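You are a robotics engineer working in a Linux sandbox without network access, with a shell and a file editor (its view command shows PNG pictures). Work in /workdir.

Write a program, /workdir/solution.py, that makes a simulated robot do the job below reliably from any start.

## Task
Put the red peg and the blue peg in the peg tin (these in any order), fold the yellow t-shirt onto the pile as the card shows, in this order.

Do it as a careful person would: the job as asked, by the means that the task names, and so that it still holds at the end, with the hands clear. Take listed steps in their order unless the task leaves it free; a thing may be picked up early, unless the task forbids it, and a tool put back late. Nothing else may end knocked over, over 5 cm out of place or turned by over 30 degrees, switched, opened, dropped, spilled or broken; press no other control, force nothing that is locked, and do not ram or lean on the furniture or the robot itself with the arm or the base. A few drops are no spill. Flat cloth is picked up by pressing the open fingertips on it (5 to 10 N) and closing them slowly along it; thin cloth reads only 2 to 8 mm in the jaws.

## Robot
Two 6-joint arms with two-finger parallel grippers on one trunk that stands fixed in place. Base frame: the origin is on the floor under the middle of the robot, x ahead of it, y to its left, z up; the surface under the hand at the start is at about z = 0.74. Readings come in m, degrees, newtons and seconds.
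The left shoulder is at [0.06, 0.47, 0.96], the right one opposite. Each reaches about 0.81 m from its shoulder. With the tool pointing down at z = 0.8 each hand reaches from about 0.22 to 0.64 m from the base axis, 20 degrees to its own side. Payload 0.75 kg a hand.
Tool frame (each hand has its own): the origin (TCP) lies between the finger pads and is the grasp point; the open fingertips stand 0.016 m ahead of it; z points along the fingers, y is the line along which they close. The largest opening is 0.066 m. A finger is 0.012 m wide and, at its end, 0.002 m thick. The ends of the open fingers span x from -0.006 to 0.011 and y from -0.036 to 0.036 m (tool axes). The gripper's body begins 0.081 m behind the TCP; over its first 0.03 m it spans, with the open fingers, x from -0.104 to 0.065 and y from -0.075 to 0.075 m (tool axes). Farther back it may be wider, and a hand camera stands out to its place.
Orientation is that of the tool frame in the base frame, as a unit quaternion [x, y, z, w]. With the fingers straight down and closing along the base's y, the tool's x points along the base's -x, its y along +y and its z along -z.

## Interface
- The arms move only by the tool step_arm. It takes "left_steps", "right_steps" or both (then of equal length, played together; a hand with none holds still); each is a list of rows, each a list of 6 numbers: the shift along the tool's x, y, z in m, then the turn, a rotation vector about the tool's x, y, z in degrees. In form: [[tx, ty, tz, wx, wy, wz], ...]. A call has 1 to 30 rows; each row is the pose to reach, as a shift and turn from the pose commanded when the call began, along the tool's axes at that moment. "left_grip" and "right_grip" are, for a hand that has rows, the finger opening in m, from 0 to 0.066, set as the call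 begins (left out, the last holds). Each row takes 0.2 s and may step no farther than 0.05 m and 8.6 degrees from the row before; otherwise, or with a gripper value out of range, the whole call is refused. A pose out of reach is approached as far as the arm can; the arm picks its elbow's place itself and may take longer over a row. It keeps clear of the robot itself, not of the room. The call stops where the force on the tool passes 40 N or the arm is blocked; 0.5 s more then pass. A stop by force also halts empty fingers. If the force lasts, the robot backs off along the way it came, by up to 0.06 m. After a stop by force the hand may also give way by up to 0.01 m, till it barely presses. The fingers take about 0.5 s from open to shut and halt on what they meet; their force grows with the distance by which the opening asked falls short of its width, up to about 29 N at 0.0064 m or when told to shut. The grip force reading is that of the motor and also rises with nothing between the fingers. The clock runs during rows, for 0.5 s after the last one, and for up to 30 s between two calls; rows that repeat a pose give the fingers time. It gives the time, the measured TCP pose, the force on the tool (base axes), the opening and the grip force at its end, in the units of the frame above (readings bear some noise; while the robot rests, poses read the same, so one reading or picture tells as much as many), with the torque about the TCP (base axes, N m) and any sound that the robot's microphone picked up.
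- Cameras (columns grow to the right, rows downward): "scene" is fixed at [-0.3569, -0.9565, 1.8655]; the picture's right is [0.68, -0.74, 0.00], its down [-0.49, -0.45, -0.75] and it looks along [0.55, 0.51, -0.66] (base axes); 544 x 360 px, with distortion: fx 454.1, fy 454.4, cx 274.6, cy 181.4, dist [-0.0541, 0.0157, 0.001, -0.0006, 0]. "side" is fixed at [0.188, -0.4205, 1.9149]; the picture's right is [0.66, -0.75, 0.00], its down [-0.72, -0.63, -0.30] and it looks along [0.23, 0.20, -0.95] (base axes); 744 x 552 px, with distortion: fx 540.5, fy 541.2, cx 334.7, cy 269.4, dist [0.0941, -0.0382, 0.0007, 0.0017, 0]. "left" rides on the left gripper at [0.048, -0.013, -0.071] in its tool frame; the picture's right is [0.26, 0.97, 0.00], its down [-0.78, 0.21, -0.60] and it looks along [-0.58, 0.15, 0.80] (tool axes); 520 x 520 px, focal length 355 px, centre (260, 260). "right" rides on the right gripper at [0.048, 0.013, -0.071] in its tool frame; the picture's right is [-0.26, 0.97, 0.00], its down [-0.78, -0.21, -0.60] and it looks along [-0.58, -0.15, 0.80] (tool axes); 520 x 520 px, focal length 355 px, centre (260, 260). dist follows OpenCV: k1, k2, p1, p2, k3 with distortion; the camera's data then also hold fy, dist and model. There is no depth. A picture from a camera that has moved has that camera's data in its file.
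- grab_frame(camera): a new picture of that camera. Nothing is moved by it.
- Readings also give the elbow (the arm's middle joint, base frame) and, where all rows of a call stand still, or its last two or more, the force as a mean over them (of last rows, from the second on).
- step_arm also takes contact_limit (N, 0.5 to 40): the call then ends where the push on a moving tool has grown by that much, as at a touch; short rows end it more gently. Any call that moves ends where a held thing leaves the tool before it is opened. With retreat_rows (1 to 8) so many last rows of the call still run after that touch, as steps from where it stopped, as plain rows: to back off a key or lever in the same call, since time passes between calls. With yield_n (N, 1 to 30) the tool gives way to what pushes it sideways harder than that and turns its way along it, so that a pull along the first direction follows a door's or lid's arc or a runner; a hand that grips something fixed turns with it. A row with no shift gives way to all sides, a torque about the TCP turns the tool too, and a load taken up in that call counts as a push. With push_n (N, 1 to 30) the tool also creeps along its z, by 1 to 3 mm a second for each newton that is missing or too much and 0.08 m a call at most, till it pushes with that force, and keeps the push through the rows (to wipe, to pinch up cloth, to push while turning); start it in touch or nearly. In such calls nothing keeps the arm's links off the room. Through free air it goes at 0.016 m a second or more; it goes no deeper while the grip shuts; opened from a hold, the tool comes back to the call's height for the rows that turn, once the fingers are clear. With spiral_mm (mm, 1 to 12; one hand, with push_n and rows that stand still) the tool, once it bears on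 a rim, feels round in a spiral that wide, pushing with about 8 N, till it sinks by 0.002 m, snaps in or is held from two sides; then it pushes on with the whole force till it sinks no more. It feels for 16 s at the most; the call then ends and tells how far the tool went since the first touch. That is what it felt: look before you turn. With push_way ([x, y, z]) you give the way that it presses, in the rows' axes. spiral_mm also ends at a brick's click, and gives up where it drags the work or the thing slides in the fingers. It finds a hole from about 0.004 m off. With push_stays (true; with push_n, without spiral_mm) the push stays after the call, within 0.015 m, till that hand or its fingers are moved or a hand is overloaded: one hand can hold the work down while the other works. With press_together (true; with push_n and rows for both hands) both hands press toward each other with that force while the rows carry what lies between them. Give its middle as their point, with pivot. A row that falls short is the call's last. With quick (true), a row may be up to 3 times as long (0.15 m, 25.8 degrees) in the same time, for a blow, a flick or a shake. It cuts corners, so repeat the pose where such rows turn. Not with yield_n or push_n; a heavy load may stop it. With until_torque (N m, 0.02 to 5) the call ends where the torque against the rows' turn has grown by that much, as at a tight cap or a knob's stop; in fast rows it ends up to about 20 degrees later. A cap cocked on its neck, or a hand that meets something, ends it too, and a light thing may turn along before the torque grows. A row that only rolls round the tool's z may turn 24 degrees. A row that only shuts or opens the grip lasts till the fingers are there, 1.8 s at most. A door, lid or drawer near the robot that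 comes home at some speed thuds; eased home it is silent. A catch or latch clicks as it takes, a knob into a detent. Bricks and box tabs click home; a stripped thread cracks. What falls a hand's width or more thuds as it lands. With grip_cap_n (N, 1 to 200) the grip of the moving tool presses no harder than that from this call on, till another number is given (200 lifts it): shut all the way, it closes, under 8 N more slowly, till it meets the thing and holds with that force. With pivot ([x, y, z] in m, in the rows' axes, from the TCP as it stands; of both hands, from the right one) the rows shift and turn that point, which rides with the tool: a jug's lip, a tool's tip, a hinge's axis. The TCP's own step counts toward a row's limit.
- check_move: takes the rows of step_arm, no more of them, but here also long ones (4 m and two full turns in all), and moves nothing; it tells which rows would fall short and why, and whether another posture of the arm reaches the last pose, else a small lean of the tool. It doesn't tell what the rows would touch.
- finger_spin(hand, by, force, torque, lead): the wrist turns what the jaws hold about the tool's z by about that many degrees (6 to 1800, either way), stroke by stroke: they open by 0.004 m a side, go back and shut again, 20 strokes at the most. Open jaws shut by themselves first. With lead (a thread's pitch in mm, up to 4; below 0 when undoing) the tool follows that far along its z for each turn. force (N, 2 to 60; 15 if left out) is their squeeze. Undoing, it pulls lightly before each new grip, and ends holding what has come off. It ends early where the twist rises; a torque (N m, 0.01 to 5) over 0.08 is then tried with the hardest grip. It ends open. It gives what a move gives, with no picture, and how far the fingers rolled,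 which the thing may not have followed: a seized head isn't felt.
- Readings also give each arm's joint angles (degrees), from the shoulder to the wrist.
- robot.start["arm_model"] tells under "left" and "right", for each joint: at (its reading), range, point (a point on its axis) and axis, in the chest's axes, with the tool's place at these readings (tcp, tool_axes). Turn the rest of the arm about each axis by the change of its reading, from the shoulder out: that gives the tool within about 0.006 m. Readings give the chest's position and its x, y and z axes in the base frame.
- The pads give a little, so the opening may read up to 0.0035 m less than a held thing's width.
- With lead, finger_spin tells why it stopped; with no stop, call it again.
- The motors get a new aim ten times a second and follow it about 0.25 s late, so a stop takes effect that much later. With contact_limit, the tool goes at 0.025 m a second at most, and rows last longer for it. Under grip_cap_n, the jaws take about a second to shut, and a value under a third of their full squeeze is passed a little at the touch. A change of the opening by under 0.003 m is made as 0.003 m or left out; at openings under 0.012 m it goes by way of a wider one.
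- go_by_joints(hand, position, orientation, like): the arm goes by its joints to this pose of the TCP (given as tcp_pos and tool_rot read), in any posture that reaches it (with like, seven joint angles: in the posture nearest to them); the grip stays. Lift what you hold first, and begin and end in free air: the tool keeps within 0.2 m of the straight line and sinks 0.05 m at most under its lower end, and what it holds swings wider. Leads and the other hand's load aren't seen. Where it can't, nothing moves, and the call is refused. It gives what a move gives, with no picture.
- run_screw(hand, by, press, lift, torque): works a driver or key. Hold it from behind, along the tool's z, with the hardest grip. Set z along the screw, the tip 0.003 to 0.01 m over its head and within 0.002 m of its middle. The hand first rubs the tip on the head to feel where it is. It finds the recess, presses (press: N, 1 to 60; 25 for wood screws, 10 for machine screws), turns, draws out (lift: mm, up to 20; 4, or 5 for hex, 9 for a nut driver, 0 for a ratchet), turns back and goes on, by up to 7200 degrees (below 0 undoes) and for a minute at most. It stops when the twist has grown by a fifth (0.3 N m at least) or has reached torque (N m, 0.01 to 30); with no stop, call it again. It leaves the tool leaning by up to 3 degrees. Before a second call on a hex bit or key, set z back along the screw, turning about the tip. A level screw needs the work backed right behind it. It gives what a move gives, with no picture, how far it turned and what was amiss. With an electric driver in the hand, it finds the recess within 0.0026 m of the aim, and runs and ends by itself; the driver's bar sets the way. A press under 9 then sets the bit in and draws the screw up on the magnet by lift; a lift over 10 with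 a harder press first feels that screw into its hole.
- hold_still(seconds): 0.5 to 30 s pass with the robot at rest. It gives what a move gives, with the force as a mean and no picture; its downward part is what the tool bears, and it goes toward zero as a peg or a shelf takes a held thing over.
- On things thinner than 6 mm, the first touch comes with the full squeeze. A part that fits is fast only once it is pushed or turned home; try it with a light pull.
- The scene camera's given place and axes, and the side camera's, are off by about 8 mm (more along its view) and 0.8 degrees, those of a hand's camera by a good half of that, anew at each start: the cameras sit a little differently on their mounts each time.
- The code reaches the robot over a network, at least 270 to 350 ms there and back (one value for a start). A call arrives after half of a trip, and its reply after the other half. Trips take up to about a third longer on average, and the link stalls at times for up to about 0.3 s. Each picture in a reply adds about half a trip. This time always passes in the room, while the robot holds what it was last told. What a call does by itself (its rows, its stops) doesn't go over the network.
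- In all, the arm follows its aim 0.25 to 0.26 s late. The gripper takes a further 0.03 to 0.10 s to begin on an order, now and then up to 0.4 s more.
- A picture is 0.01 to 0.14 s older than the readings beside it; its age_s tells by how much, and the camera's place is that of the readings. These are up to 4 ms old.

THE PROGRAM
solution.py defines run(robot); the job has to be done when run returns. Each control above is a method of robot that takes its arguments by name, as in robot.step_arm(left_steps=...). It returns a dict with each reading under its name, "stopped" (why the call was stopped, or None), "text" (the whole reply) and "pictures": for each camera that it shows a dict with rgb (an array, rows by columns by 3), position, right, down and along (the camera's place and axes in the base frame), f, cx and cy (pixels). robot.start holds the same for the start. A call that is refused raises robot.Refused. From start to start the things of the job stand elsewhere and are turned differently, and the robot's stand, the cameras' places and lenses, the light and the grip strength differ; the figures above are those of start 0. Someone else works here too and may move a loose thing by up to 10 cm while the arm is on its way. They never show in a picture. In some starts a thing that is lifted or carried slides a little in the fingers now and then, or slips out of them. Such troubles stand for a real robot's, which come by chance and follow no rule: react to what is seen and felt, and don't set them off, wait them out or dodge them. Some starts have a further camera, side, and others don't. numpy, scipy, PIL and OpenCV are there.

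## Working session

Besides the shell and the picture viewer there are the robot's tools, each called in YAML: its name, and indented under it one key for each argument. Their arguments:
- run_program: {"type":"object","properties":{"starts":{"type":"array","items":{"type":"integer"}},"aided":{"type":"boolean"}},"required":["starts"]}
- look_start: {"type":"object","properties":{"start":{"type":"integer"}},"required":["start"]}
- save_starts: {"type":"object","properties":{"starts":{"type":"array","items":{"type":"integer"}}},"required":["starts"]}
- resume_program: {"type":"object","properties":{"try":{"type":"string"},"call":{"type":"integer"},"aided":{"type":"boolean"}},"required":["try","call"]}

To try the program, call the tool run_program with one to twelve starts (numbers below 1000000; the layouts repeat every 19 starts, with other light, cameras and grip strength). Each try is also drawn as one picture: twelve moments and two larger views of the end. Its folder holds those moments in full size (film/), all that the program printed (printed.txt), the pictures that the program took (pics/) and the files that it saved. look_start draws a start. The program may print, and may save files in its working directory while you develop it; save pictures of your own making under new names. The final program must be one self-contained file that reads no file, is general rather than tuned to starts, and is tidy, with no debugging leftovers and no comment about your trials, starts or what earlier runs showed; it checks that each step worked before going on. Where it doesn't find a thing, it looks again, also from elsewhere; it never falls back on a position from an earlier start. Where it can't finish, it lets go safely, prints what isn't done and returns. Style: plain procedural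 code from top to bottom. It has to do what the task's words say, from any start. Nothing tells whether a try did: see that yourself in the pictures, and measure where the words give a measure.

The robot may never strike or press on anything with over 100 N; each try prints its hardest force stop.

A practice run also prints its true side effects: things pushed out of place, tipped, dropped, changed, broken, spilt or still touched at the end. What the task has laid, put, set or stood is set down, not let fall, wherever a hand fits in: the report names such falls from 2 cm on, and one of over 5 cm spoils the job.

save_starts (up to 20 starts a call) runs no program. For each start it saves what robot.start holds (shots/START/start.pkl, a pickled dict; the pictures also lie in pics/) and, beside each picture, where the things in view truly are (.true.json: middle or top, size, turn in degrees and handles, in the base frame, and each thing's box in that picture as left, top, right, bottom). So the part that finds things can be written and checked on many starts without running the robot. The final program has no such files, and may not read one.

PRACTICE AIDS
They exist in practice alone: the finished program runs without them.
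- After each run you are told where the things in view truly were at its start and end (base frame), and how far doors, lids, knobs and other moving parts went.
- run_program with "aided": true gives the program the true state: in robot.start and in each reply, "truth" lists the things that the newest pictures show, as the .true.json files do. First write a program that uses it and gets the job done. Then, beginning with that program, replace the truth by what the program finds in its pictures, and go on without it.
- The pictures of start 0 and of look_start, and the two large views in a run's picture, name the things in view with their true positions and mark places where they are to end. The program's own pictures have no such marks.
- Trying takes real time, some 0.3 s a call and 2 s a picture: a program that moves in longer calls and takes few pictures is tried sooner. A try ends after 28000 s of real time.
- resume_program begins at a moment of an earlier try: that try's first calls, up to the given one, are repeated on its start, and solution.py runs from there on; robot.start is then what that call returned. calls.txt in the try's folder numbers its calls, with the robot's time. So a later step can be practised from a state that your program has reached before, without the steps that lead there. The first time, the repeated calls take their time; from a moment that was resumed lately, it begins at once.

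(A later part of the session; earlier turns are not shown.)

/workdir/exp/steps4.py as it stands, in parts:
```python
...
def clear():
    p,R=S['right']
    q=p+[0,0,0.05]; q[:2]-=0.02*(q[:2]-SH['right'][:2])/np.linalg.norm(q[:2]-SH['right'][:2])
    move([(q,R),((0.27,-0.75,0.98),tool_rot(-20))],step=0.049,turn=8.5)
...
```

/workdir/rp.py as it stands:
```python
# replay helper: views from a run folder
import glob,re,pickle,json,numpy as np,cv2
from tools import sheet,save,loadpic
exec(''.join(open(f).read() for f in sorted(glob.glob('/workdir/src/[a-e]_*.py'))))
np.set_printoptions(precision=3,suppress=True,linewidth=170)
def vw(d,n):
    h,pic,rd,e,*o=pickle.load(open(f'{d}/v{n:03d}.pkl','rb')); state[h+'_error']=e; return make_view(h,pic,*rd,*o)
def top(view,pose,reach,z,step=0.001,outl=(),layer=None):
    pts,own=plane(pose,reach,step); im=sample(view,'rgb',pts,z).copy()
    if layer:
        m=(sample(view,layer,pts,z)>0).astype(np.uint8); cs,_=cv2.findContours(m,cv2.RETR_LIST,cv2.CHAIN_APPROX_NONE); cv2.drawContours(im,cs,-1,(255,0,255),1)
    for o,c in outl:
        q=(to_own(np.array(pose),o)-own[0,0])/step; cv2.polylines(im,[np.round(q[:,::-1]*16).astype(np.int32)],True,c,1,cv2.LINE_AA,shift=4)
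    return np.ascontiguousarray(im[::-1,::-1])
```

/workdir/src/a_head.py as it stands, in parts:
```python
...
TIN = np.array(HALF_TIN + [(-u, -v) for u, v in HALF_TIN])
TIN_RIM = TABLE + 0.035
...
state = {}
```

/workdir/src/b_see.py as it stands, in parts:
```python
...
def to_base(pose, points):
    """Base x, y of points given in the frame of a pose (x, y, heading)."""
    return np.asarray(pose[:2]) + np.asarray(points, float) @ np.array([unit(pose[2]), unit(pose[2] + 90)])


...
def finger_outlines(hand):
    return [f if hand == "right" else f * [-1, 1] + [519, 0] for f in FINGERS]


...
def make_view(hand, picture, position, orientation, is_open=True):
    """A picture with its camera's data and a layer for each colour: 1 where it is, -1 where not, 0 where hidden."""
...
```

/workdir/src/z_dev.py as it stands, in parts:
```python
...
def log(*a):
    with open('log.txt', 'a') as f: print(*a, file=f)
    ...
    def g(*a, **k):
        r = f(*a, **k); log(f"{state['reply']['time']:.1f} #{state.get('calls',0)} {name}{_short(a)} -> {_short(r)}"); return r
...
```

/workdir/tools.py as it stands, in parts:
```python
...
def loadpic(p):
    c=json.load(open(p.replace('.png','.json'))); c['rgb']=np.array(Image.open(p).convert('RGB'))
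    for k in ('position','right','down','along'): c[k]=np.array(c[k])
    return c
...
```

View /workdir/v/a.png

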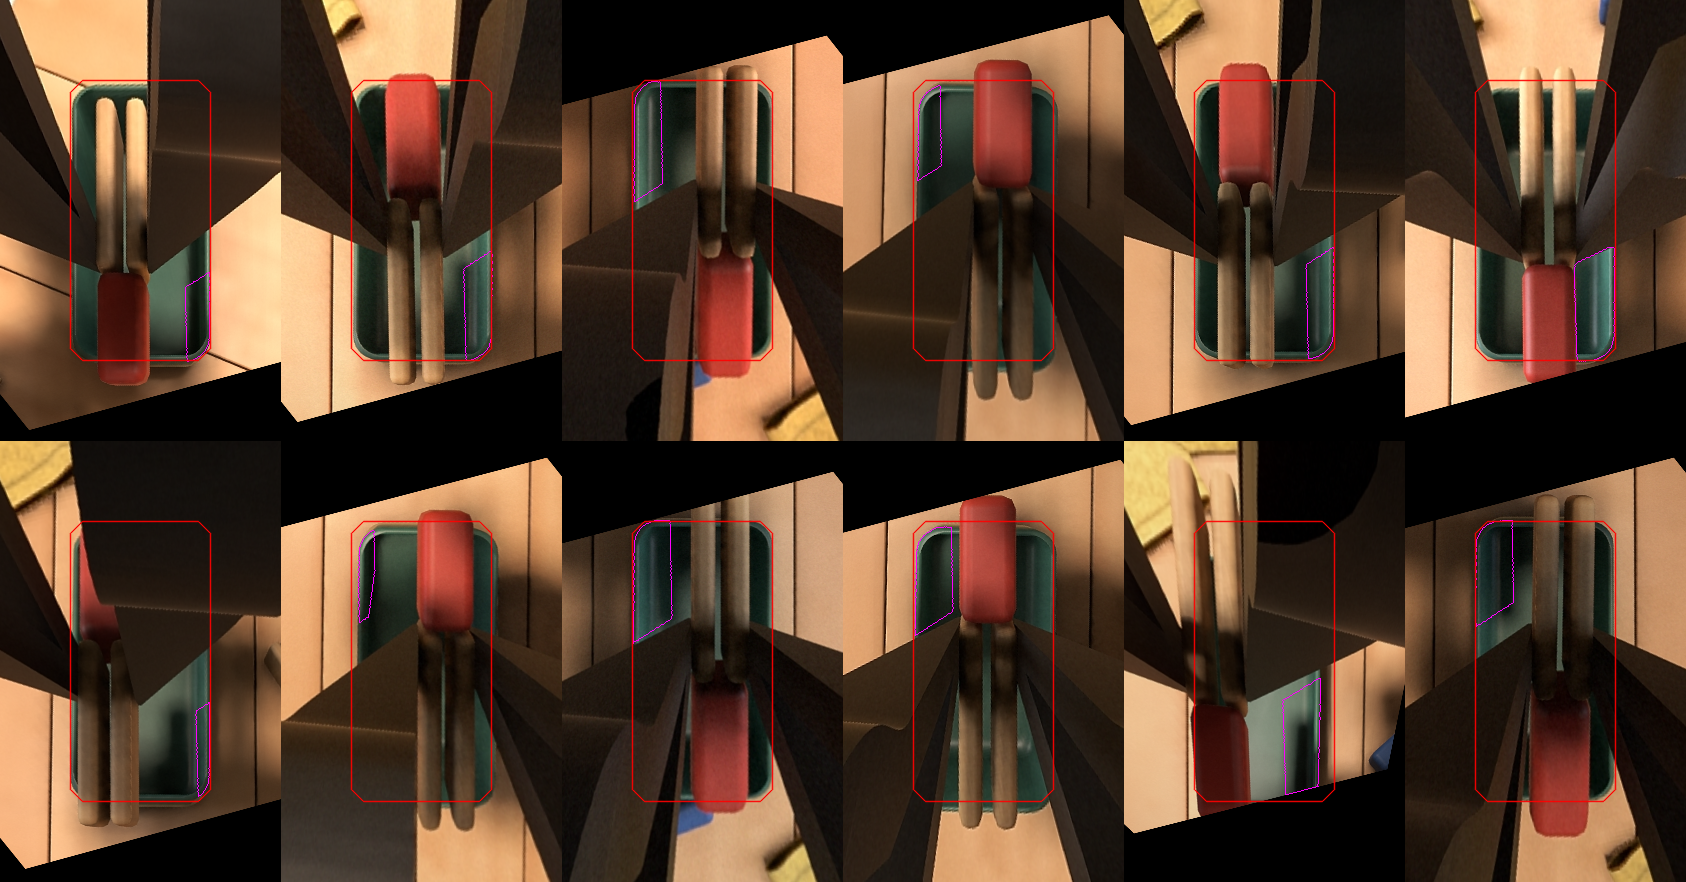

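```bash
cd /workdir && cat > t29.py <<'E'
from rp import *
d='runs/026_start987'; state.clear()
for n in (12,14,16): vw(d,n)
tin=np.array([0.545,0.07,-89.4]); ims=[]
for n in (18,20,31,66):
    v=vw(d,n); print(n,v['tool'][0],v['tool'][1][:,2],state.get('left_mount'))
    ims.append(np.hstack([v['rgb'],cv2.resize(top(v,tin,(0.11,0.07),TIN_RIM,0.0005,[(to_base(tin,TIN),(255,0,0))],'green'),(331,520))]))
    print([ (t['name'],t.get('top',t.get('centre')),t['yaw']) for t in pickle.load(open(f'{d}/t{n:03d}.pkl','rb')) if 'tin' in t['name']])
cv2.imwrite('v/a.png',np.vstack([np.hstack(ims[:2]),np.hstack(ims[2:])])[...,::-1])
E
python3 t29.py
```

```text
18 [0.552 0.117 0.837] [ 0.2   -0.133 -0.971] [-0.005  0.003  0.008]
[('wash tin', [0.545, 0.07, 0.744], -90.0), ('peg tin', [0.545, 0.07, 0.757], -90.0)]
20 [0.541 0.107 0.835] [ 0.162 -0.11  -0.981] [-0.005  0.003  0.008]
[('wash tin', [0.545, 0.07, 0.744], -90.0), ('peg tin', [0.545, 0.07, 0.757], -90.0)]
31 [0.542 0.107 0.837] [ 0.162 -0.102 -0.982] [-0.005  0.003  0.008]
[('wash tin', [0.545, 0.07, 0.744], -90.0), ('peg tin', [0.545, 0.07, 0.757], -90.0)]
66 [0.542 0.106 0.837] [ 0.159 -0.105 -0.982] [-0.005  0.003  0.008]
[('wash tin', [0.545, 0.07, 0.744], -90.0), ('peg tin', [0.545, 0.07, 0.757], -90.0)]
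```

View /workdir/v/a.png

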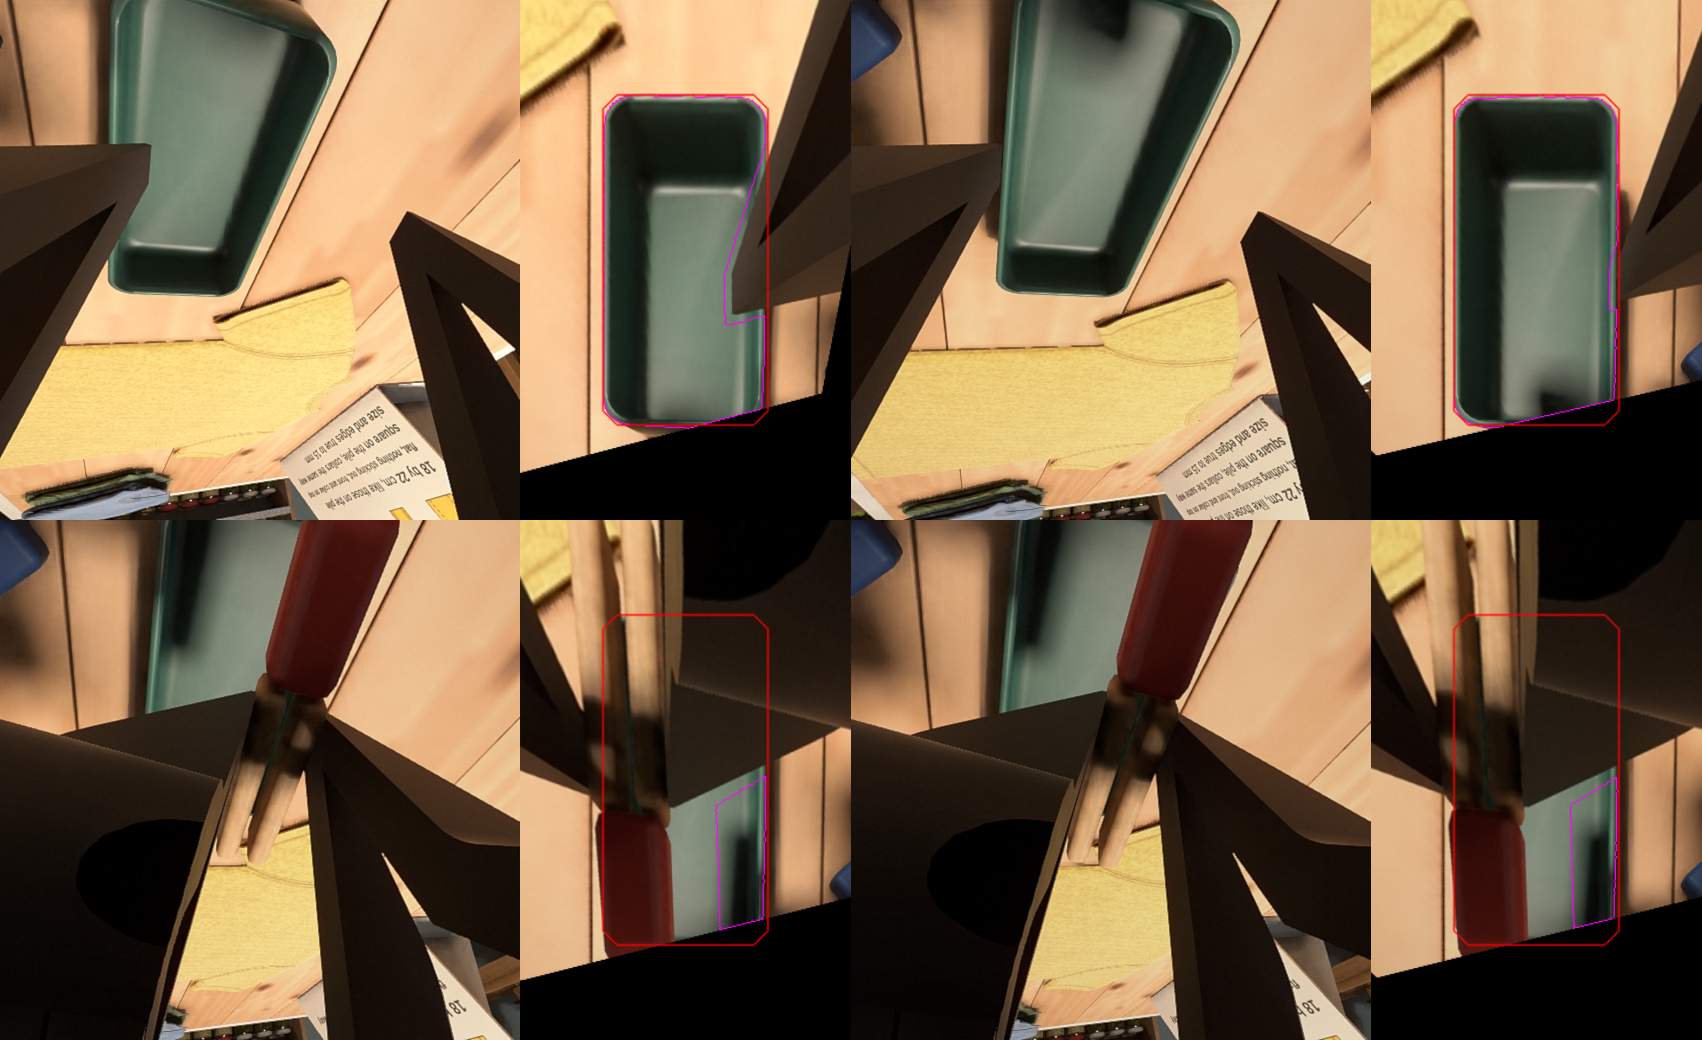

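```bash
cd /workdir && cat > t30.py <<'E'
import sys
from rp import *
for d in sorted(glob.glob(f'runs/{sys.argv[1]}_start*')):
  for hand in ('left','right'):
    state.clear(); out=[]
    p=glob.glob(d+f'/pics/000_{hand}.png')
    if p:
        pic=loadpic(p[0]); make_view(hand,pic,np.zeros(3),np.eye(3))
    for f in sorted(glob.glob(d+'/v*.pkl')):
        n=int(f[-7:-4]); h,pic,rd,e,o=pickle.load(open(f,'rb'))
        if h!=hand or not o: continue
        v=vw(d,n); out.append(f"{n}:"+','.join(str(int(x)) for x in (state.get(hand+'_mount',np.full(3,.099))*1000).round()))
        if len(out)>9: break
    print(d[-4:],hand[0],' '.join(out))
E
python3 t30.py 026; ls runs/026_start987/pics | head -3
```

```text
1011 l 12:-3,-2,0 14:-3,-2,0 16:-3,-2,0 18:-3,-2,0 20:-3,-2,0 22:-3,-2,0 59:-3,-2,0 61:-3,-2,0 63:-3,-2,0 100:-3,-2,0
1011 r 3:9,1,-1 5:9,1,-1 7:9,1,-1 9:9,1,-1 343:9,1,-1 345:9,1,-1 347:9,1,-1 349:9,1,-1 351:9,1,-1 353:9,1,-1
1085 l 12:2,1,-1 14:2,1,-1 16:2,1,-1 18:2,1,-1 20:2,1,-1 22:2,1,-1 57:2,1,-1 59:2,1,-1 61:2,1,-1 96:2,1,-1
1085 r 3:4,2,3 5:4,2,3 7:4,2,3 9:4,2,3 333:4,2,3 335:4,2,3 337:4,2,3 339:4,2,3 341:4,2,3 343:4,2,3
1122 l 12:-3,3,7 14:-3,3,8 16:-3,3,8 18:-3,3,8 20:-3,3,7 22:-3,3,8 57:-3,3,8 59:-3,3,8 61:-3,3,8 96:-3,3,8
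1122 r 3:4,1,0 5:4,1,0 7:4,1,0 9:4,1,0 333:4,1,0 335:4,1,0 337:4,1,0 339:4,1,0 341:4,1,0 343:4,1,0
1164 l 12:-1,-2,2 14:-1,-2,2 16:-1,-2,2 18:-1,-2,2 20:-1,-2,2 22:-1,-2,2 55:-1,-2,2 57:-1,-2,2 59:-1,-2,2 92:-1,-2,2
1164 r 3:-2,2,4 5:-2,2,4 7:-2,2,4 9:-2,2,4 300:-2,2,4 302:-2,2,4 304:-2,2,4 306:-2,2,4 308:-2,2,4 310:-2,2,4
t922 l 12:-2,5,-3 14:-2,5,-3 16:-2,5,-3 18:-2,5,-3 20:-2,5,-3 22:-2,5,-3 55:-2,5,-3 57:-2,5,-3 59:-2,5,-3 67:-2,5,-3
t922 r 3:-3,-3,-3 5:-3,-3,-3 7:-3,-3,-3 9:-3,-3,-3 294:-3,-3,-3 296:-3,-3,-3 298:-3,-3,-3 300:-3,-3,-3 302:-3,-3,-3 304:-3,-3,-3
t925 l 12:9,6,2 14:9,6,2 16:9,6,2 18:9,6,2 20:9,6,2 22:9,6,2 57:9,6,2 59:9,6,2 61:9,6,2 98:9,6,2
t925 r 3:-3,1,1 5:-3,1,1 7:-3,1,1 9:-3,1,1 333:-3,1,1 335:-3,1,1 337:-3,1,1 339:-3,1,1 341:-3,1,1 343:-3,1,1
t929 l 12:-9,0,-4 14:-9,0,-4 16:-9,0,-3 18:-9,0,-3 20:-9,0,-3 22:-9,0,-3 24:-9,0,-3 57:-9,0,-3 59:-9,0,-4 61:-9,0,-4
t929 r 3:3,0,5 5:3,0,5 7:3,0,5 9:3,0,5 319:3,0,5 321:3,0,5 323:3,0,5 325:3,0,5 327:3,0,5 329:3,0,5
t931 l 12:-3,0,-3 14:-3,0,-3 16:-3,0,-3 18:-3,0,-3 20:-3,0,-3 22:-3,0,-3 57:-3,0,-3 59:-3,0,-3 61:-3,0,-3 96:-3,0,-3
t931 r 3:-2,-4,8 5:-2,-4,7 7:-2,-4,8 9:-2,-4,8 335:-2,-4,8 337:-2,-4,8 339:-2,-4,8 341:-2,-4,8 343:-2,-4,8 345:-2,-4,8
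t951 l 12:1,3,7 14:1,3,7 16:1,3,7 18:1,3,7 20:1,3,7 22:1,3,7 59:1,3,7 61:1,3,7 63:1,3,7 100:1,3,7
t951 r 3:2,4,-6 5:2,4,-6 7:2,4,-6 9:2,4,-6 349:2,4,-6 351:2,4,-6 353:2,4,-6 355:2,4,-6 357:2,4,-6 359:2,4,-6
t955 l 12:6,3,3 14:6,3,3 16:6,3,3 18:6,3,3 20:6,3,3 22:6,3,3 55:6,3,3 57:6,3,3 59:6,3,3 92:6,3,3
t955 r 3:0,-6,-3 5:0,-7,-2 7:0,-7,-2 9:0,-7,-2 298:0,-6,-3 300:0,-7,-2 302:0,-7,-2 304:0,-7,-2 306:0,-7,-2 308:0,-7,-2
t987 l 12:-5,3,8 14:-5,3,8 16:-5,3,8 18:-5,3,8 20:-5,3,8 22:-1,-7,18 24:-5,3,8 55:-5,3,8 57:-5,3,8 59:-5,3,8
t987 r 3:1,-1,-6 5:1,-1,-6 7:1,-1,-6 9:1,-1,-6 305:1,-1,-6 307:1,-1,-6 309:1,-1,-6 311:1,-1,-6 313:1,-1,-6 315:1,-1,-6
t995 l 12:3,-4,8 14:3,-4,8 16:3,-4,8 18:3,-4,8 20:3,-4,8 22:3,-4,8 57:3,-4,8 59:3,-4,8 61:3,-4,8 96:3,-4,8
t995 r 3:-1,3,10 5:-1,3,10 7:-1,3,10 9:-1,3,10 333:-1,3,10 335:-1,3,10 337:-1,3,10 339:-1,3,10 341:-1,3,10 343:-1,3,10
000_left.json
000_left.png
000_right.json
```

```bash
cd /workdir && cat > t31.py <<'E'
import sys
from rp import *
d='runs/026_start987'; state.clear(); ims=[]
make_view('left',loadpic(d+'/pics/000_left.png'),np.zeros(3),np.eye(3))
for n in (12,14,16,18,20,22,24):
    v=vw(d,n)
    if n>=20:
        m=np.mean(state['left_greys'],0); m=((m-m.min())/np.ptp(m)*255).astype(np.uint8); im=cv2.cvtColor(m,cv2.COLOR_GRAY2RGB)
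        for o in state['left_fingers']: cv2.polylines(im,[o.astype(np.int32)],True,(255,0,0),1)
        ims.append(np.vstack([im,v['rgb']]))
cv2.imwrite('v/a.png',np.hstack(ims)[...,::-1])
E
python3 t31.py
```

```text
(no output)
```

View /workdir/v/a.png

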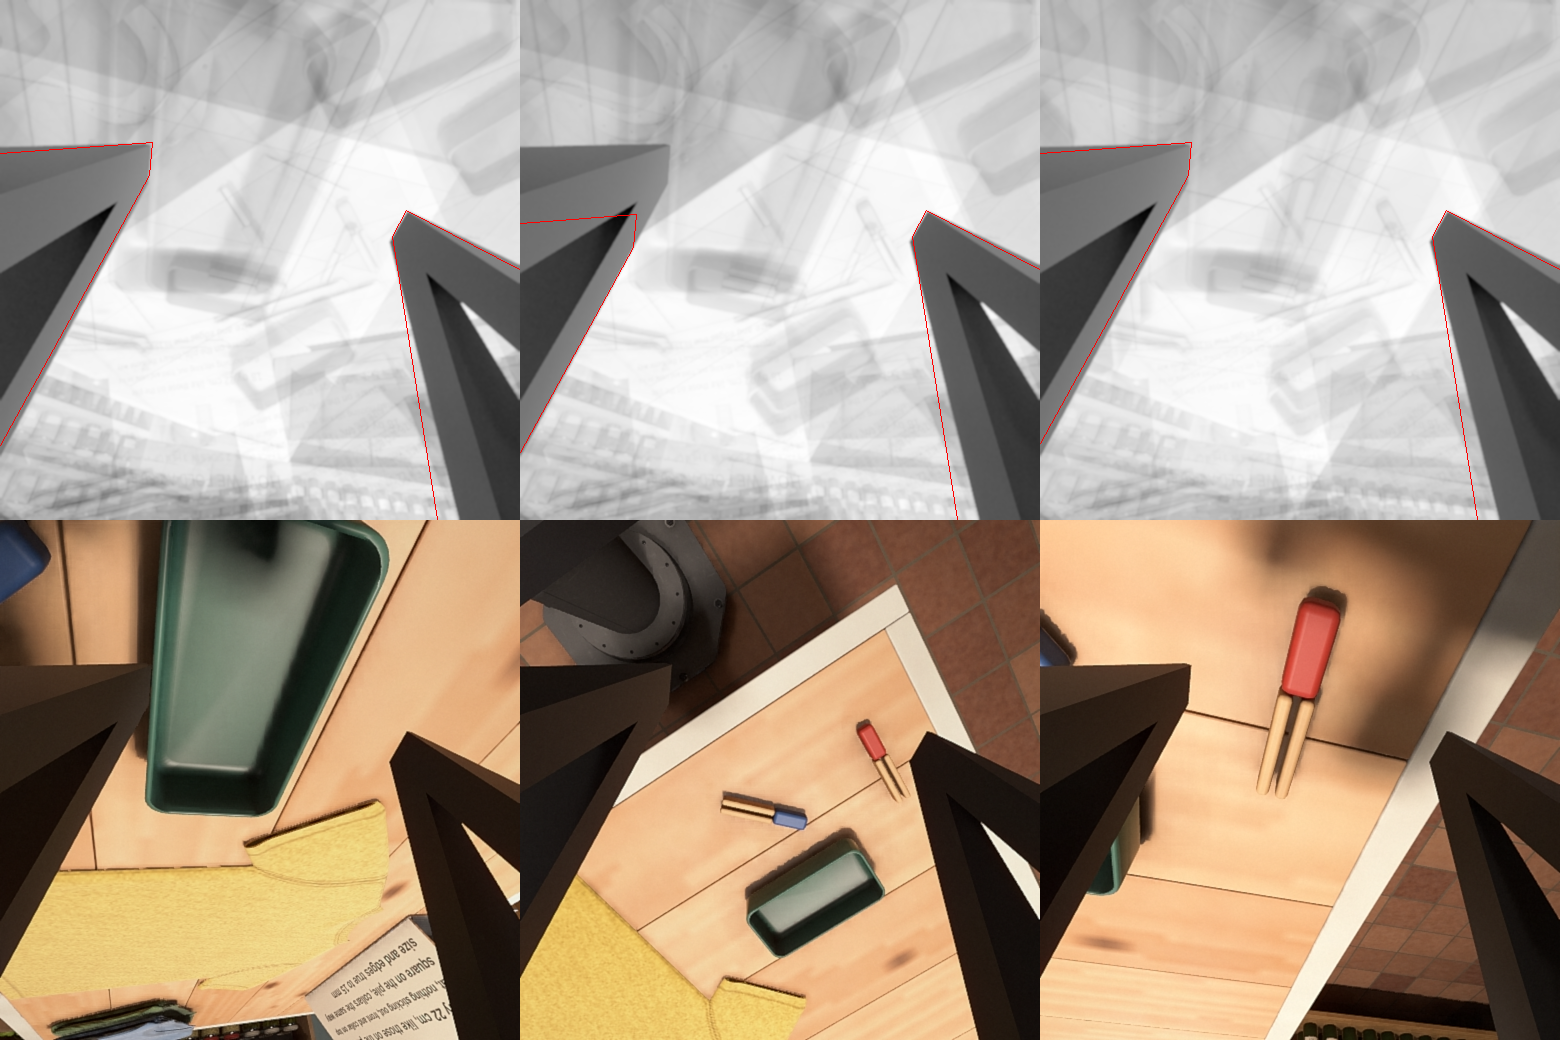

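```bash
cd /workdir && cat > t32.py <<'E'
import sys,os
from rp import *
from multiprocessing import Pool
def grey(rgb): return np.log(cv2.GaussianBlur(rgb.astype(np.float32),(0,0),1.0).sum(2)+12)
def match(hand,greys,mode):
    mean=np.mean(greys,0) if mode[0]=='mean' else np.max(greys,0)
    mean=cv2.copyMakeBorder(mean,20,20,20,20,cv2.BORDER_REPLICATE); out=[]
    for outline in finger_outlines(hand):
        col,row=outline[0]+20
        shape=cv2.fillPoly(np.zeros((121,121),np.float32),[(outline-outline[0]+60).astype(np.int32)],1)
        edge=cv2.GaussianBlur(shape,(0,0),mode[1])-cv2.GaussianBlur(shape,(0,0),1)
        if mode[2]: g=cv2.getGaussianKernel(121,mode[2]).astype(np.float32); edge=edge*(g@g.T)
        m=cv2.matchTemplate(mean[row-115:row+116,col-115:col+116],edge-edge.mean(),cv2.TM_CCORR)
        _,best,_,pl=cv2.minMaxLoc(m); out+= [pl[0]-55,pl[1]-55,best/np.abs(edge).sum()]
    return np.array(out)
modes=[('mean',4,0),('mean',8,0),('mean',8,30),('mean',12,30),('max',4,0),('max',8,0),('max',8,30),('max',5,25),('max',12,30)]
def job(a):
    d,hand=a; G=[grey(loadpic(d+f'/pics/000_{hand}.png')['rgb'])]
    for f in sorted(glob.glob(d+'/v*.pkl')):
        h,pic,rd,e,*o=pickle.load(open(f,'rb'))
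        if h==hand and (not o or o[0]): G.append(grey(pic['rgb']))
        if len(G)>=14: break
    R=np.array([[match(hand,G[:n],m) for n in range(1,len(G)+1)] for m in modes])
    ref=np.median(R[:,3:].reshape(-1,6),0)
    e=np.abs(R-ref)[...,[0,1,3,4]].max(-1)
    return d,hand,e,R[...,[2,5]].min(-1)
if __name__=='__main__':
    J=[(d,h) for r in ('024','025','026') for d in sorted(glob.glob(f'runs/{r}_start*')) for h in ('left','right') if len(glob.glob(d+'/v*.pkl'))>12]
    J=[j for j in J if not (j[1]=='left' and '024' in j[0])]
    with Pool(6) as p: res=p.map(job,J)
    for i,m in enumerate(modes):
        print(m,'bad by n',[sum(r[2][i,n]>5 for r in res if r[2].shape[1]>n) for n in range(14)],'mean err',np.mean([np.minimum(r[2][i,2:],5).mean() for r in res if r[2].shape[1]>3]).round(2),'min score',min(r[3][i,2:].min() for r in res if r[2].shape[1]>3).round(2))
    print(len(res))
E
nproc; time python3 t32.py 2>&1 | sed 's/np.int64//g'
```

```text
2
('mean', 4, 0) bad by n [(1), (0), (0), (0), (0), (0), (1), (0), (0), (0), (0), (0), (0), (0)] mean err 0.8 min score 0.24
('mean', 8, 0) bad by n [(1), (0), (0), (0), (0), (0), (1), (1), (1), (0), (0), (0), (0), (0)] mean err 0.78 min score 0.31
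('mean', 8, 30) bad by n [(3), (0), (0), (0), (0), (0), (1), (0), (1), (0), (1), (0), (1), (1)] mean err 0.46 min score 0.31
('mean', 12, 30) bad by n [(3), (1), (1), (0), (1), (1), (2), (2), (2), (2), (1), (1), (1), (1)] mean err 0.69 min score 0.32
('max', 4, 0) bad by n [(1), (0), (0), (0), (0), (0), (0), (0), (0), (0), (0), (0), (0), (0)] mean err 0.82 min score 0.36
('max', 8, 0) bad by n [(1), (0), (0), (0), (0), (0), (0), (0), (0), (0), (0), (0), (0), (0)] mean err 0.76 min score 0.43
('max', 8, 30) bad by n [(3), (0), (0), (0), (0), (0), (0), (0), (0), (0), (0), (0), (0), (0)] mean err 0.47 min score 0.42
('max', 5, 25) bad by n [(3), (0), (0), (0), (0), (0), (0), (0), (0), (0), (0), (0), (0), (0)] mean err 0.62 min score 0.4
('max', 12, 30) bad by n [(3), (0), (0), (0), (0), (0), (0), (0), (0), (0), (0), (0), (0), (0)] mean err 0.52 min score 0.43
60
real	0m24.675s
user	0m45.909s
sys	0m1.538s
```

```bash
cd /workdir && python3 - <<'E'
import glob,re
for d in sorted(glob.glob('runs/026_start*')):
    L=open(d+'/log.txt').read().split('\n'); o=[]
    for i,l in enumerate(L):
        if 'lower_to' in l:
            m=re.search(r'p=\[(.*?)\].*F=\[(.*?)\] gap=([\d.]+)',L[i-1]); z=float(m.group(1).split()[2]); F=float(m.group(2).split(',')[2]); g=float(m.group(3))
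            o.append(f"{'P' if g>.03 else 'd'}{(z-.74)*1000:.0f}/{F:.0f}")
    print(d[-4:],' '.join(o))
E
grep -h STOP runs/026_start*/log.txt | cut -c1-260 | head -40
```

```text
1011 P22/2 d27/15 P22/3 d24/11 P19/2 d21/8 P20/3 d20/15 P20/4 d21/13 P20/4 d21/21 P23/3 d26/13 P20/3 d25/11
1085 P21/3 d20/8 P20/3 d20/6 P20/2 d20/6 P20/3 d20/6 P20/3 d19/8 P20/4 d20/12 P21/3 d20/9 P21/3 d19/4
1122 P20/3 d22/22 P20/4 d21/19 P21/4 d20/15 P21/2 d23/9 P20/4 d21/7 P19/3 d22/7 P21/3 d24/25 P20/3 d21/5
1164 P19/3 d24/20 P19/2 d23/14 P19/3 d23/20 P34/2 P30/3 d31/17 P19/6 d20/4 P19/3 d24/18 P19/3 d20/11
t922 P19/4 d19/3 P20/3 P19/3 d19/4 P19/3 d19/3 P20/3 d20/3 P19/3 d19/4 P18/3 d18/4 P18/3 d19/4
t925 P19/4 d22/10 P20/3 d24/13 P19/2 d24/14 P20/7 d21/7 P18/3 d20/3 P18/4 d20/4 P20/4 d26/16 P20/4 d19/7
t929 P21/2 d23/11 P20/3 d21/6 P21/2 d22/9 P19/2 d20/6 P19/3 d20/8 P20/4 d25/13 P22/3 d23/11 P22/3 d22/11
t931 P21/2 d20/6 P20/3 d20/5 P19/4 d19/6 P21/3 d20/6 P19/4 d19/3 P21/3 d21/6 P20/4 d19/7 P20/3 d20/8
t951 P19/4 d19/14 P19/4 d23/16 P21/3 d20/9 P19/2 d24/14 P22/2 d22/8 P20/4 d20/9 P19/4 d23/22 P20/4 d21/16
t955 P18/3 d19/3 P19/3 d19/4 P18/4 d18/3 P30/3 d29/14 P32/2 d31/16 P33/4 d31/16 P18/3 P19/4 d18/3
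t987 P21/4 d22/9 P21/3 d21/8 P18/3 d20/7 P19/3 d23/6 P17/6 d19/2 P18/4 d20/3 P19/3 d21/9 P19/2 d18/6
t995 P19/3 d21/3 P20/3 d22/17 P20/3 d20/12 P18/3 d19/6 P17/3 d25/15 P18/2 d19/3 P20/3 d24/16 P22/3 d20/8
      mv t=654.4 #416 p=[ 0.2886 -0.2265  0.7591] d=[0 0 0] F=[-1.1, 1.4, 6.4] gap=0.0522 STOP stopped in row 1 (right hand): the held thing left the tool; the commanded pose is now the measured one 
      mv t=657.8 #418 p=[ 0.3036 -0.2303  0.7593] d=[0 0 0] F=[2.0, 2.1, 2.2] gap=0.0263 STOP stopped in row 1 (right hand): the held thing left the tool; the commanded pose is now the measured one 
      mv t=654.4 #409 p=[ 0.2961 -0.2268  0.7593] d=[0 0 0] F=[1.7, 1.4, 3.6] gap=0.0398 STOP stopped in row 1 (right hand): the held thing left the tool; the commanded pose is now the measured one 
      mv t=663.5 #416 p=[ 0.3001 -0.1584  0.7601] d=[0 0 0] F=[-0.6, -0.8, 2.2] gap=0.0401 STOP stopped in row 1 (right hand): the held thing left the tool; the commanded pose is now the measured one 
      mv t=652.0 #394 p=[ 0.3002 -0.3318  0.7617] d=[0 0 0] F=[-1.2, -0.5, 4.3] gap=0.0165 STOP stopped in row 1 (right hand): the held thing left the tool; the commanded pose is now the measured one 
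      mv t=684.3 #408 p=[ 0.2005 -0.5287  0.8633] d=[0 0 0] F=[3.6, -1.5, 0.7] gap=0.066 STOP Noneright hand out of reach, approached as far as the arm can: row 6 (row 6: the arm would meet the robot's body; short by 0.006 m and 1.0 degrees) 
      mv t=685.4 #409 p=[ 0.2003 -0.5287  0.8628] d=[0 0 0] F=[3.5, -1.7, 0.9] gap=0.066 STOP Noneright hand out of reach, approached as far as the arm can: row 1 (row 1: the arm would meet the robot's body; short by 0.014 m and 0.0 degrees) 
      mv t=686.5 #410 p=[ 0.2026 -0.5293  0.8611] d=[0 0 0] F=[0.1, -0.8, 3.8] gap=0.066 STOP Noneright hand out of reach, approached as far as the arm can: row 1 (row 1: the arm would meet the robot's body; short by 0.011 m and 0.0 degrees) 
      mv t=700.7 #419 p=[ 0.1997 -0.5258  0.8633] d=[0 0 0] F=[3.9, -0.8, 0.8] gap=0.066 STOP Noneright hand out of reach, approached as far as the arm can: row 5 (row 5: the arm would meet the robot's body; short by 0.005 m and 1.0 degrees) 
      mv t=701.8 #420 p=[ 0.1992 -0.5255  0.8625] d=[0 0 0] F=[2.9, -0.8, 2.9] gap=0.066 STOP Noneright hand out of reach, approached as far as the arm can: row 1 (row 1: the arm would meet the robot's body; short by 0.017 m and 0.0 degrees) 
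      mv t=702.8 #421 p=[ 0.2024 -0.5264  0.8584] d=[0 0 0] F=[1.0, -0.1, 3.1] gap=0.066 STOP Noneright hand out of reach, approached as far as the arm can: row 1 (row 1: the arm would meet the robot's body; short by 0.007 m and 0.0 degrees) 
      mv t=563.4 #370 p=[ 0.3005 -0.1845  0.759 ] d=[0 0 0] F=[-0.7, -1.8, 4.0] gap=0.0248 STOP stopped in row 1 (right hand): the held thing left the tool; the commanded pose is now the measured one 
      mv t=658.3 #407 p=[ 0.2928 -0.2879  0.7592] d=[0 0 0] F=[-2.9, -2.5, 5.0] gap=0.0515 STOP stopped in row 1 (right hand): the held thing left the tool; the commanded pose is now the measured one 
      mv t=556.2 #386 p=[ 0.314  -0.2199  0.7585] d=[0 0 0] F=[1.7, 1.4, 0.6] gap=0.0354 STOP stopped in row 1 (right hand): the force on the tool passed its limit at 40 N (the readings are from after the stop); the commanded pose is now the measured one 
      mv t=684.7 #419 p=[ 0.2949 -0.2708  0.7597] d=[0 0 0] F=[0.7, 1.0, 3.1] gap=0.0399 STOP stopped in row 1 (right hand): the held thing left the tool; the commanded pose is now the measured one 
      mv t=704.0 #432 p=[ 0.2958 -0.162   0.76  ] d=[0 0 0] F=[-1.9, -1.3, 4.5] gap=0.0516 STOP stopped in row 1 (right hand): the held thing left the tool; the commanded pose is now the measured one 
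      mv t=672.0 #396 p=[ 0.2005 -0.524   0.8595] d=[0 0 0] F=[3.6, 0.1, 1.7] gap=0.0653 STOP Noneright hand out of reach, approached as far as the arm can: row 7 (row 7: the arm would meet the robot's body; short by 0.026 m and 0.0 degrees) 
      mv t=673.1 #397 p=[ 0.2002 -0.5239  0.8591] d=[0 0 0] F=[3.8, 0.6, 2.0] gap=0.0653 STOP Noneright hand out of reach, approached as far as the arm can: row 1 (row 1: the arm would meet the robot's body; short by 0.014 m and 0.0 degrees) 
      mv t=674.1 #398 p=[ 0.2001 -0.5239  0.859 ] d=[0 0 0] F=[3.0, -0.9, 1.0] gap=0.0653 STOP Noneright hand out of reach, approached as far as the arm can: row 1 (row 1: the arm would meet the robot's body; short by 0.014 m and 0.0 degrees) 
      mv t=688.6 #407 p=[ 0.1997 -0.5306  0.864 ] d=[0 0 0] F=[2.3, -0.4, 1.9] gap=0.0653 STOP Noneright hand out of reach, approached as far as the arm can: row 7 (row 7: the arm would meet the robot's body; short by 0.021 m and 0.0 degrees) 
      mv t=689.7 #408 p=[ 0.1996 -0.5306  0.8638] d=[0 0 0] F=[1.9, 0.5, 2.8] gap=0.0653 STOP Noneright hand out of reach, approached as far as the arm can: row 1 (row 1: the arm would meet the robot's body; short by 0.019 m and 0.0 degrees) 
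      mv t=690.8 #409 p=[ 0.2006 -0.5309  0.8611] d=[0 0 0] F=[0.4, -1.5, 4.0] gap=0.0653 STOP Noneright hand out of reach, approached as far as the arm can: row 1 (row 1: the arm would meet the robot's body; short by 0.008 m and 0.0 degrees) 
      mv t=209.2 #135 p=[0.5262 0.0445 0.8167] d=[0 0 0] F=[6.0, -6.3, -4.0] gap=0.015 STOP Noneleft hand out of reach, approached as far as the arm can: row 8 (row 8: joint 2 at its end (1 is at the shoulder); short by 0.013 m and 5.0 degrees) 
      mv t=210.3 #136 p=[0.5338 0.0396 0.844 ] d=[0 0 0] F=[-2.5, 3.5, 1.4] gap=0.015 STOP Noneleft hand out of reach, approached as far as the arm can: row 1 (row 1: joint 2 at its end (1 is at the shoulder); short by 0.003 m and 0.0 degrees) 
      mv t=247.3 #160 p=[0.5262 0.0481 0.8476] d=[0 0 0] F=[3.1, -3.1, -2.3] gap=0.066 STOP Noneleft hand out of reach, approached as far as the arm can: row 9 (row 9: joint 2 at its end (1 is at the shoulder); short by 0.017 m and 6.0 degrees) 
      mv t=248.3 #161 p=[0.5307 0.0456 0.8581] d=[0 0 0] F=[-3.5, 3.6, 2.6] gap=0.066 STOP Noneleft hand out of reach, approached as far as the arm can: row 1 (row 1: joint 2 at its end (1 is at the shoulder); short by 0.02 m and 5.0 degrees) 
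      mv t=578.3 #369 p=[ 0.3801 -0.2821  0.7593] d=[0 0 0] F=[1.4, 1.1, 1.6] gap=0.0393 STOP stopped in row 1 (right hand): the held thing left the tool; the commanded pose is now the measured one 
      mv t=660.6 #407 p=[ 0.2971 -0.2315  0.7595] d=[0 0 0] F=[-1.6, -0.8, 4.4] gap=0.0525 STOP stopped in row 1 (right hand): the held thing left the tool; the commanded pose is now the measured one 
      mv t=662.5 #408 p=[ 0.303  -0.2316  0.7588] d=[0 0 0] F=[-2.2, -1.8, 4.0] gap=0.0391 STOP stopped in row 1 (right hand): the held thing left the tool; the commanded pose is now the measured one 
```

```bash
cd /workdir && python3 - <<'E'
import glob,re
for k,idx in ((1164,(6,7)),(955,(6,12)),(922,(2,))):
    L=open(f'runs/026_start{k}/log.txt').read().split('\n'); I=[i for i,l in enumerate(L) if 'lower_to' in l]
    for j in idx:
        print('-----',k,j); print('\n'.join(l[:150] for l in L[I[j]-6:I[j]+9]))
E
```

```text
----- 1164 6
227.1 #137 find_peg(view,blue,(0.4400,0.1200),(0.2500,0.3600)) -> [ 0.256 -0.077 28.099]
      mv t=231.2 #138 p=[ 0.2395 -0.091   0.8279] d=[ 3 -2  7] F=[0.1, -0.9, 2.3] gap=0.0659  
231.2 #139 find_peg(view,blue,[ 0.256 -0.077 28.099],0.1500) -> [ 0.258 -0.074 25.474]
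      mv t=232.9 #140 p=[ 0.2604 -0.0717  0.7917] d=[  0   2 -12] F=[8.8, -20.0, -2.8] gap=0.0419  
      mv t=234.0 #141 p=[ 0.2609 -0.0733  0.7915] d=[ 1  2 -6] F=[4.2, -8.2, -1.2] gap=0.0419  
      mv t=235.6 #142 p=[ 0.2631 -0.0777  0.7743] d=[ 4 -2  8] F=[0.1, -1.6, 2.4] gap=0.0419  
235.6 #142 lower_to([ 0.258 -0.074  0.743],#) -> False
      mv t=237.3 #143 p=[ 0.2631 -0.0779  0.7745] d=[ 4 -3  8] F=[0.9, -0.3, 5.2] gap=0.0  
      mv t=238.9 #144 p=[ 0.2623 -0.076   0.8221] d=[ -1   2 -13] F=[0.1, -1.4, -3.6] gap=0.0  
      mv t=239.9 #145 p=[ 0.2617 -0.0745  0.8226] d=[ -1   2 -12] F=[8.8, -19.9, -3.0] gap=0.025  
239.9 #145 carry_peg([ 0.258 -0.074 25.474],[  0.394   0.023 -88.799],1) -> [ 0.262 -0.074  0.823]
      mv t=243.0 #146 p=[ 0.3951 -0.0132  0.8431] d=[ 0 -1  7] F=[1.4, -1.0, 2.8] gap=0.0659  
243.0 #147 find_tin(view,[  0.394   0.023 -88.799],0.1200) -> [ 0.395  0.023 91.154]
243.0 #147 in_tin(view,red,[  0.395   0.023 -88.846]) -> None
243.0 #147 in_tin(view,blue,[  0.395   0.023 -88.846]) -> None
----- 1164 7
248.9 #149 find_peg(view,blue,(0.4400,0.1200),(0.2500,0.3600)) -> [ 0.253 -0.074 24.59 ]
      mv t=252.9 #150 p=[ 0.2334 -0.0856  0.8257] d=[ 1 -1  5] F=[0.6, -1.7, 3.4] gap=0.0659  
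252.9 #151 find_peg(view,blue,[ 0.253 -0.074 24.59 ],0.1500) -> [ 0.257 -0.071 24.955]
      mv t=254.8 #152 p=[ 0.259  -0.07    0.7929] d=[  0   1 -11] F=[7.8, -15.1, -3.0] gap=0.0419  
      mv t=255.9 #153 p=[ 0.2594 -0.0708  0.7919] d=[ 0  1 -5] F=[4.6, -10.6, -1.2] gap=0.0419  
      mv t=257.6 #154 p=[ 0.2604 -0.0725  0.7699] d=[2 0 4] F=[-2.9, 5.5, 2.8] gap=0.0419  
257.6 #154 lower_to([ 0.257 -0.071  0.743],#) -> False
      mv t=259.2 #155 p=[ 0.2606 -0.0729  0.7688] d=[ 2 -1  3] F=[-5.7, 13.6, 3.7] gap=0.0149  
      mv t=260.9 #156 p=[ 0.2589 -0.0707  0.8202] d=[ -2   2 -15] F=[1.3, -3.1, -5.2] gap=0.0149  
      mv t=263.3 #157 p=[ 0.3955 -0.0121  0.8399] d=[ 0 -1  4] F=[-9.9, 13.5, -0.4] gap=0.0149  
263.3 #158 find_tin(view,[  0.395   0.023 -88.846],0.1200) -> None
      mv t=268.3 #159 p=[0.3425 0.1417 1.043 ] d=[ 2 -1 -9] F=[1.4, -1.1, -3.3] gap=0.0149  
268.3 #160 find_tin(view,(0.4400,0.1200),0.3300) -> None
      mv t=270.5 #161 p=[0.292  0.0425 1.0468] d=[-2  0  3] F=[-6.2, 11.4, -5.6] gap=0.0149  
270.5 #162 find_tin(view,(0.4400,0.1200),0.3300) -> None
----- 955 6
229.0 #137 find_peg(view,blue,(0.4400,0.1200),(0.2500,0.3600)) -> [ 0.254 -0.078 26.191]
      mv t=232.9 #138 p=[ 0.2387 -0.0893  0.8268] d=[4 0 6] F=[0.2, -1.0, 1.5] gap=0.0659  
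232.9 #139 find_peg(view,blue,[ 0.254 -0.078 26.191],0.1500) -> [ 0.258 -0.076 26.798]
      mv t=234.7 #140 p=[ 0.2608 -0.0724  0.7913] d=[  1   3 -13] F=[7.7, -19.2, -4.1] gap=0.0418  
      mv t=235.8 #141 p=[ 0.2626 -0.0767  0.7962] d=[ 3  1 -2] F=[-4.3, 10.9, 0.5] gap=0.0418  
      mv t=237.4 #142 p=[ 0.2622 -0.0795  0.7704] d=[ 5 -2  7] F=[0.7, -1.3, 2.8] gap=0.0418  
237.4 #142 lower_to([ 0.258 -0.076  0.743],#) -> False
      mv t=239.1 #143 p=[ 0.2619 -0.0792  0.7701] d=[ 4 -2  6] F=[-0.5, 1.2, 4.8] gap=0.0149  
      mv t=240.8 #144 p=[ 0.26   -0.0759  0.8178] d=[ -2   3 -17] F=[1.4, -3.7, -4.1] gap=0.0149  
      mv t=243.3 #145 p=[ 0.3952 -0.0103  0.8308] d=[ 0  2 -5] F=[-5.4, 6.5, -1.8] gap=0.0149  
243.3 #146 find_tin(view,[  0.394   0.023 -89.113],0.1200) -> None
      mv t=248.2 #147 p=[0.3413 0.1415 1.0423] d=[ 1 -1 -9] F=[5.3, -7.5, -1.0] gap=0.0149  
248.2 #148 find_tin(view,(0.4400,0.1200),0.3300) -> None
      mv t=250.3 #149 p=[0.2929 0.0427 1.0469] d=[-1  0  3] F=[-6.9, 11.7, -5.1] gap=0.0149  
250.3 #150 find_tin(view,(0.4400,0.1200),0.3300) -> None
----- 955 12
416.2 #248 find_peg(view,red,(0.4400,0.1200),(0.2500,0.3600)) -> [   0.271    0.146 -150.433]
      mv t=419.9 #249 p=[0.2515 0.131  0.8285] d=[ 2 -3  8] F=[0.8, -0.1, 3.1] gap=0.0659  
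419.9 #250 find_peg(view,red,[   0.271    0.146 -150.433],0.1500) -> [   0.277    0.15  -150.459]
      mv t=421.7 #251 p=[0.2779 0.1469 0.8105] d=[ 1 -3  6] F=[0.2, 0.2, 3.3] gap=0.0418  
      mv t=422.9 #252 p=[0.2768 0.1478 0.7918] d=[ 1 -4  7] F=[0.8, -1.3, 3.2] gap=0.0418  
      mv t=424.6 #253 p=[0.2776 0.1494 0.7583] d=[ 2 -4  6] F=[-0.3, -2.1, 2.6] gap=0.0418  
424.6 #253 lower_to([0.277 0.15  0.743],#) -> True
      mv t=426.2 #254 p=[0.2777 0.1494 0.7575] d=[ 2 -4  6] F=[0.6, -2.0, 2.3] gap=0.0  
      mv t=428.1 #255 p=[0.2761 0.1513 0.8288] d=[-2  2 -6] F=[0.7, 0.0, -5.4] gap=0.0  
      mv t=429.2 #256 p=[0.2767 0.1506 0.832 ] d=[ 1 -1 -3] F=[4.9, -6.4, -4.4] gap=0.0251  
429.2 #256 carry_peg([   0.277    0.15  -150.459],[  0.394   0.023 -89.119],1) -> [0.277 0.151 0.832]
      mv t=432.6 #257 p=[ 0.3958 -0.0141  0.8429] d=[ 1 -2  7] F=[0.8, -2.1, 3.0] gap=0.0659  
432.6 #258 find_tin(view,[  0.394   0.023 -89.119],0.1200) -> [ 0.394  0.023 90.931]
432.6 #258 in_tin(view,red,[  0.394   0.023 -89.069]) -> None
432.6 #258 in_tin(view,blue,[  0.394   0.023 -89.069]) -> None
----- 922 2
86.7 #57 find_peg(view,red,(0.4400,0.1200),(0.2500,0.3600)) -> [  0.367   0.337 252.078]
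      mv t=90.5 #58 p=[0.3762 0.3601 0.8245] d=[1 0 4] F=[1.9, -0.9, 4.2] gap=0.066  
90.5 #59 find_peg(view,red,[  0.367   0.337 252.078],0.1500) -> [  0.366   0.33  251.979]
      mv t=92.3 #60 p=[0.3652 0.3313 0.8077] d=[0 1 4] F=[-2.1, 0.3, 3.0] gap=0.0418  
      mv t=93.6 #61 p=[0.3674 0.3303 0.7897] d=[2 1 3] F=[-1.8, 0.9, 2.6] gap=0.0418  
      mv t=95.3 #62 p=[0.369  0.3293 0.76  ] d=[5 0 4] F=[0.6, 0.6, 3.2] gap=0.0418  
95.3 #62 lower_to([0.366 0.33  0.743],#) -> True
      mv t=97.0 #63 p=[0.3684 0.3285 0.7591] d=[ 4 -1  4] F=[0.7, 0.2, 1.5] gap=0.0  
      mv t=98.6 #64 p=[0.365  0.3303 0.8308] d=[-3  2 -4] F=[-1.4, 0.1, -5.6] gap=0.0  
      mv t=99.7 #65 p=[0.3656 0.3293 0.8347] d=[ 1 -1  0] F=[6.7, -3.8, -3.1] gap=0.0252  
99.7 #65 carry_peg([  0.366   0.33  251.979],[  0.446   0.167 -89.824],1) -> [0.366 0.329 0.835]
      mv t=102.0 #66 p=[0.4452 0.2055 0.838 ] d=[-1  3  2] F=[-6.9, 4.9, 1.1] gap=0.066  
102.0 #67 find_tin(view,[  0.446   0.167 -89.824],0.1200) -> [ 0.446  0.167 90.192]
102.0 #67 in_tin(view,red,[  0.446   0.167 -89.808]) -> None
102.0 #67 in_tin(view,blue,[  0.446   0.167 -89.808]) -> None
```

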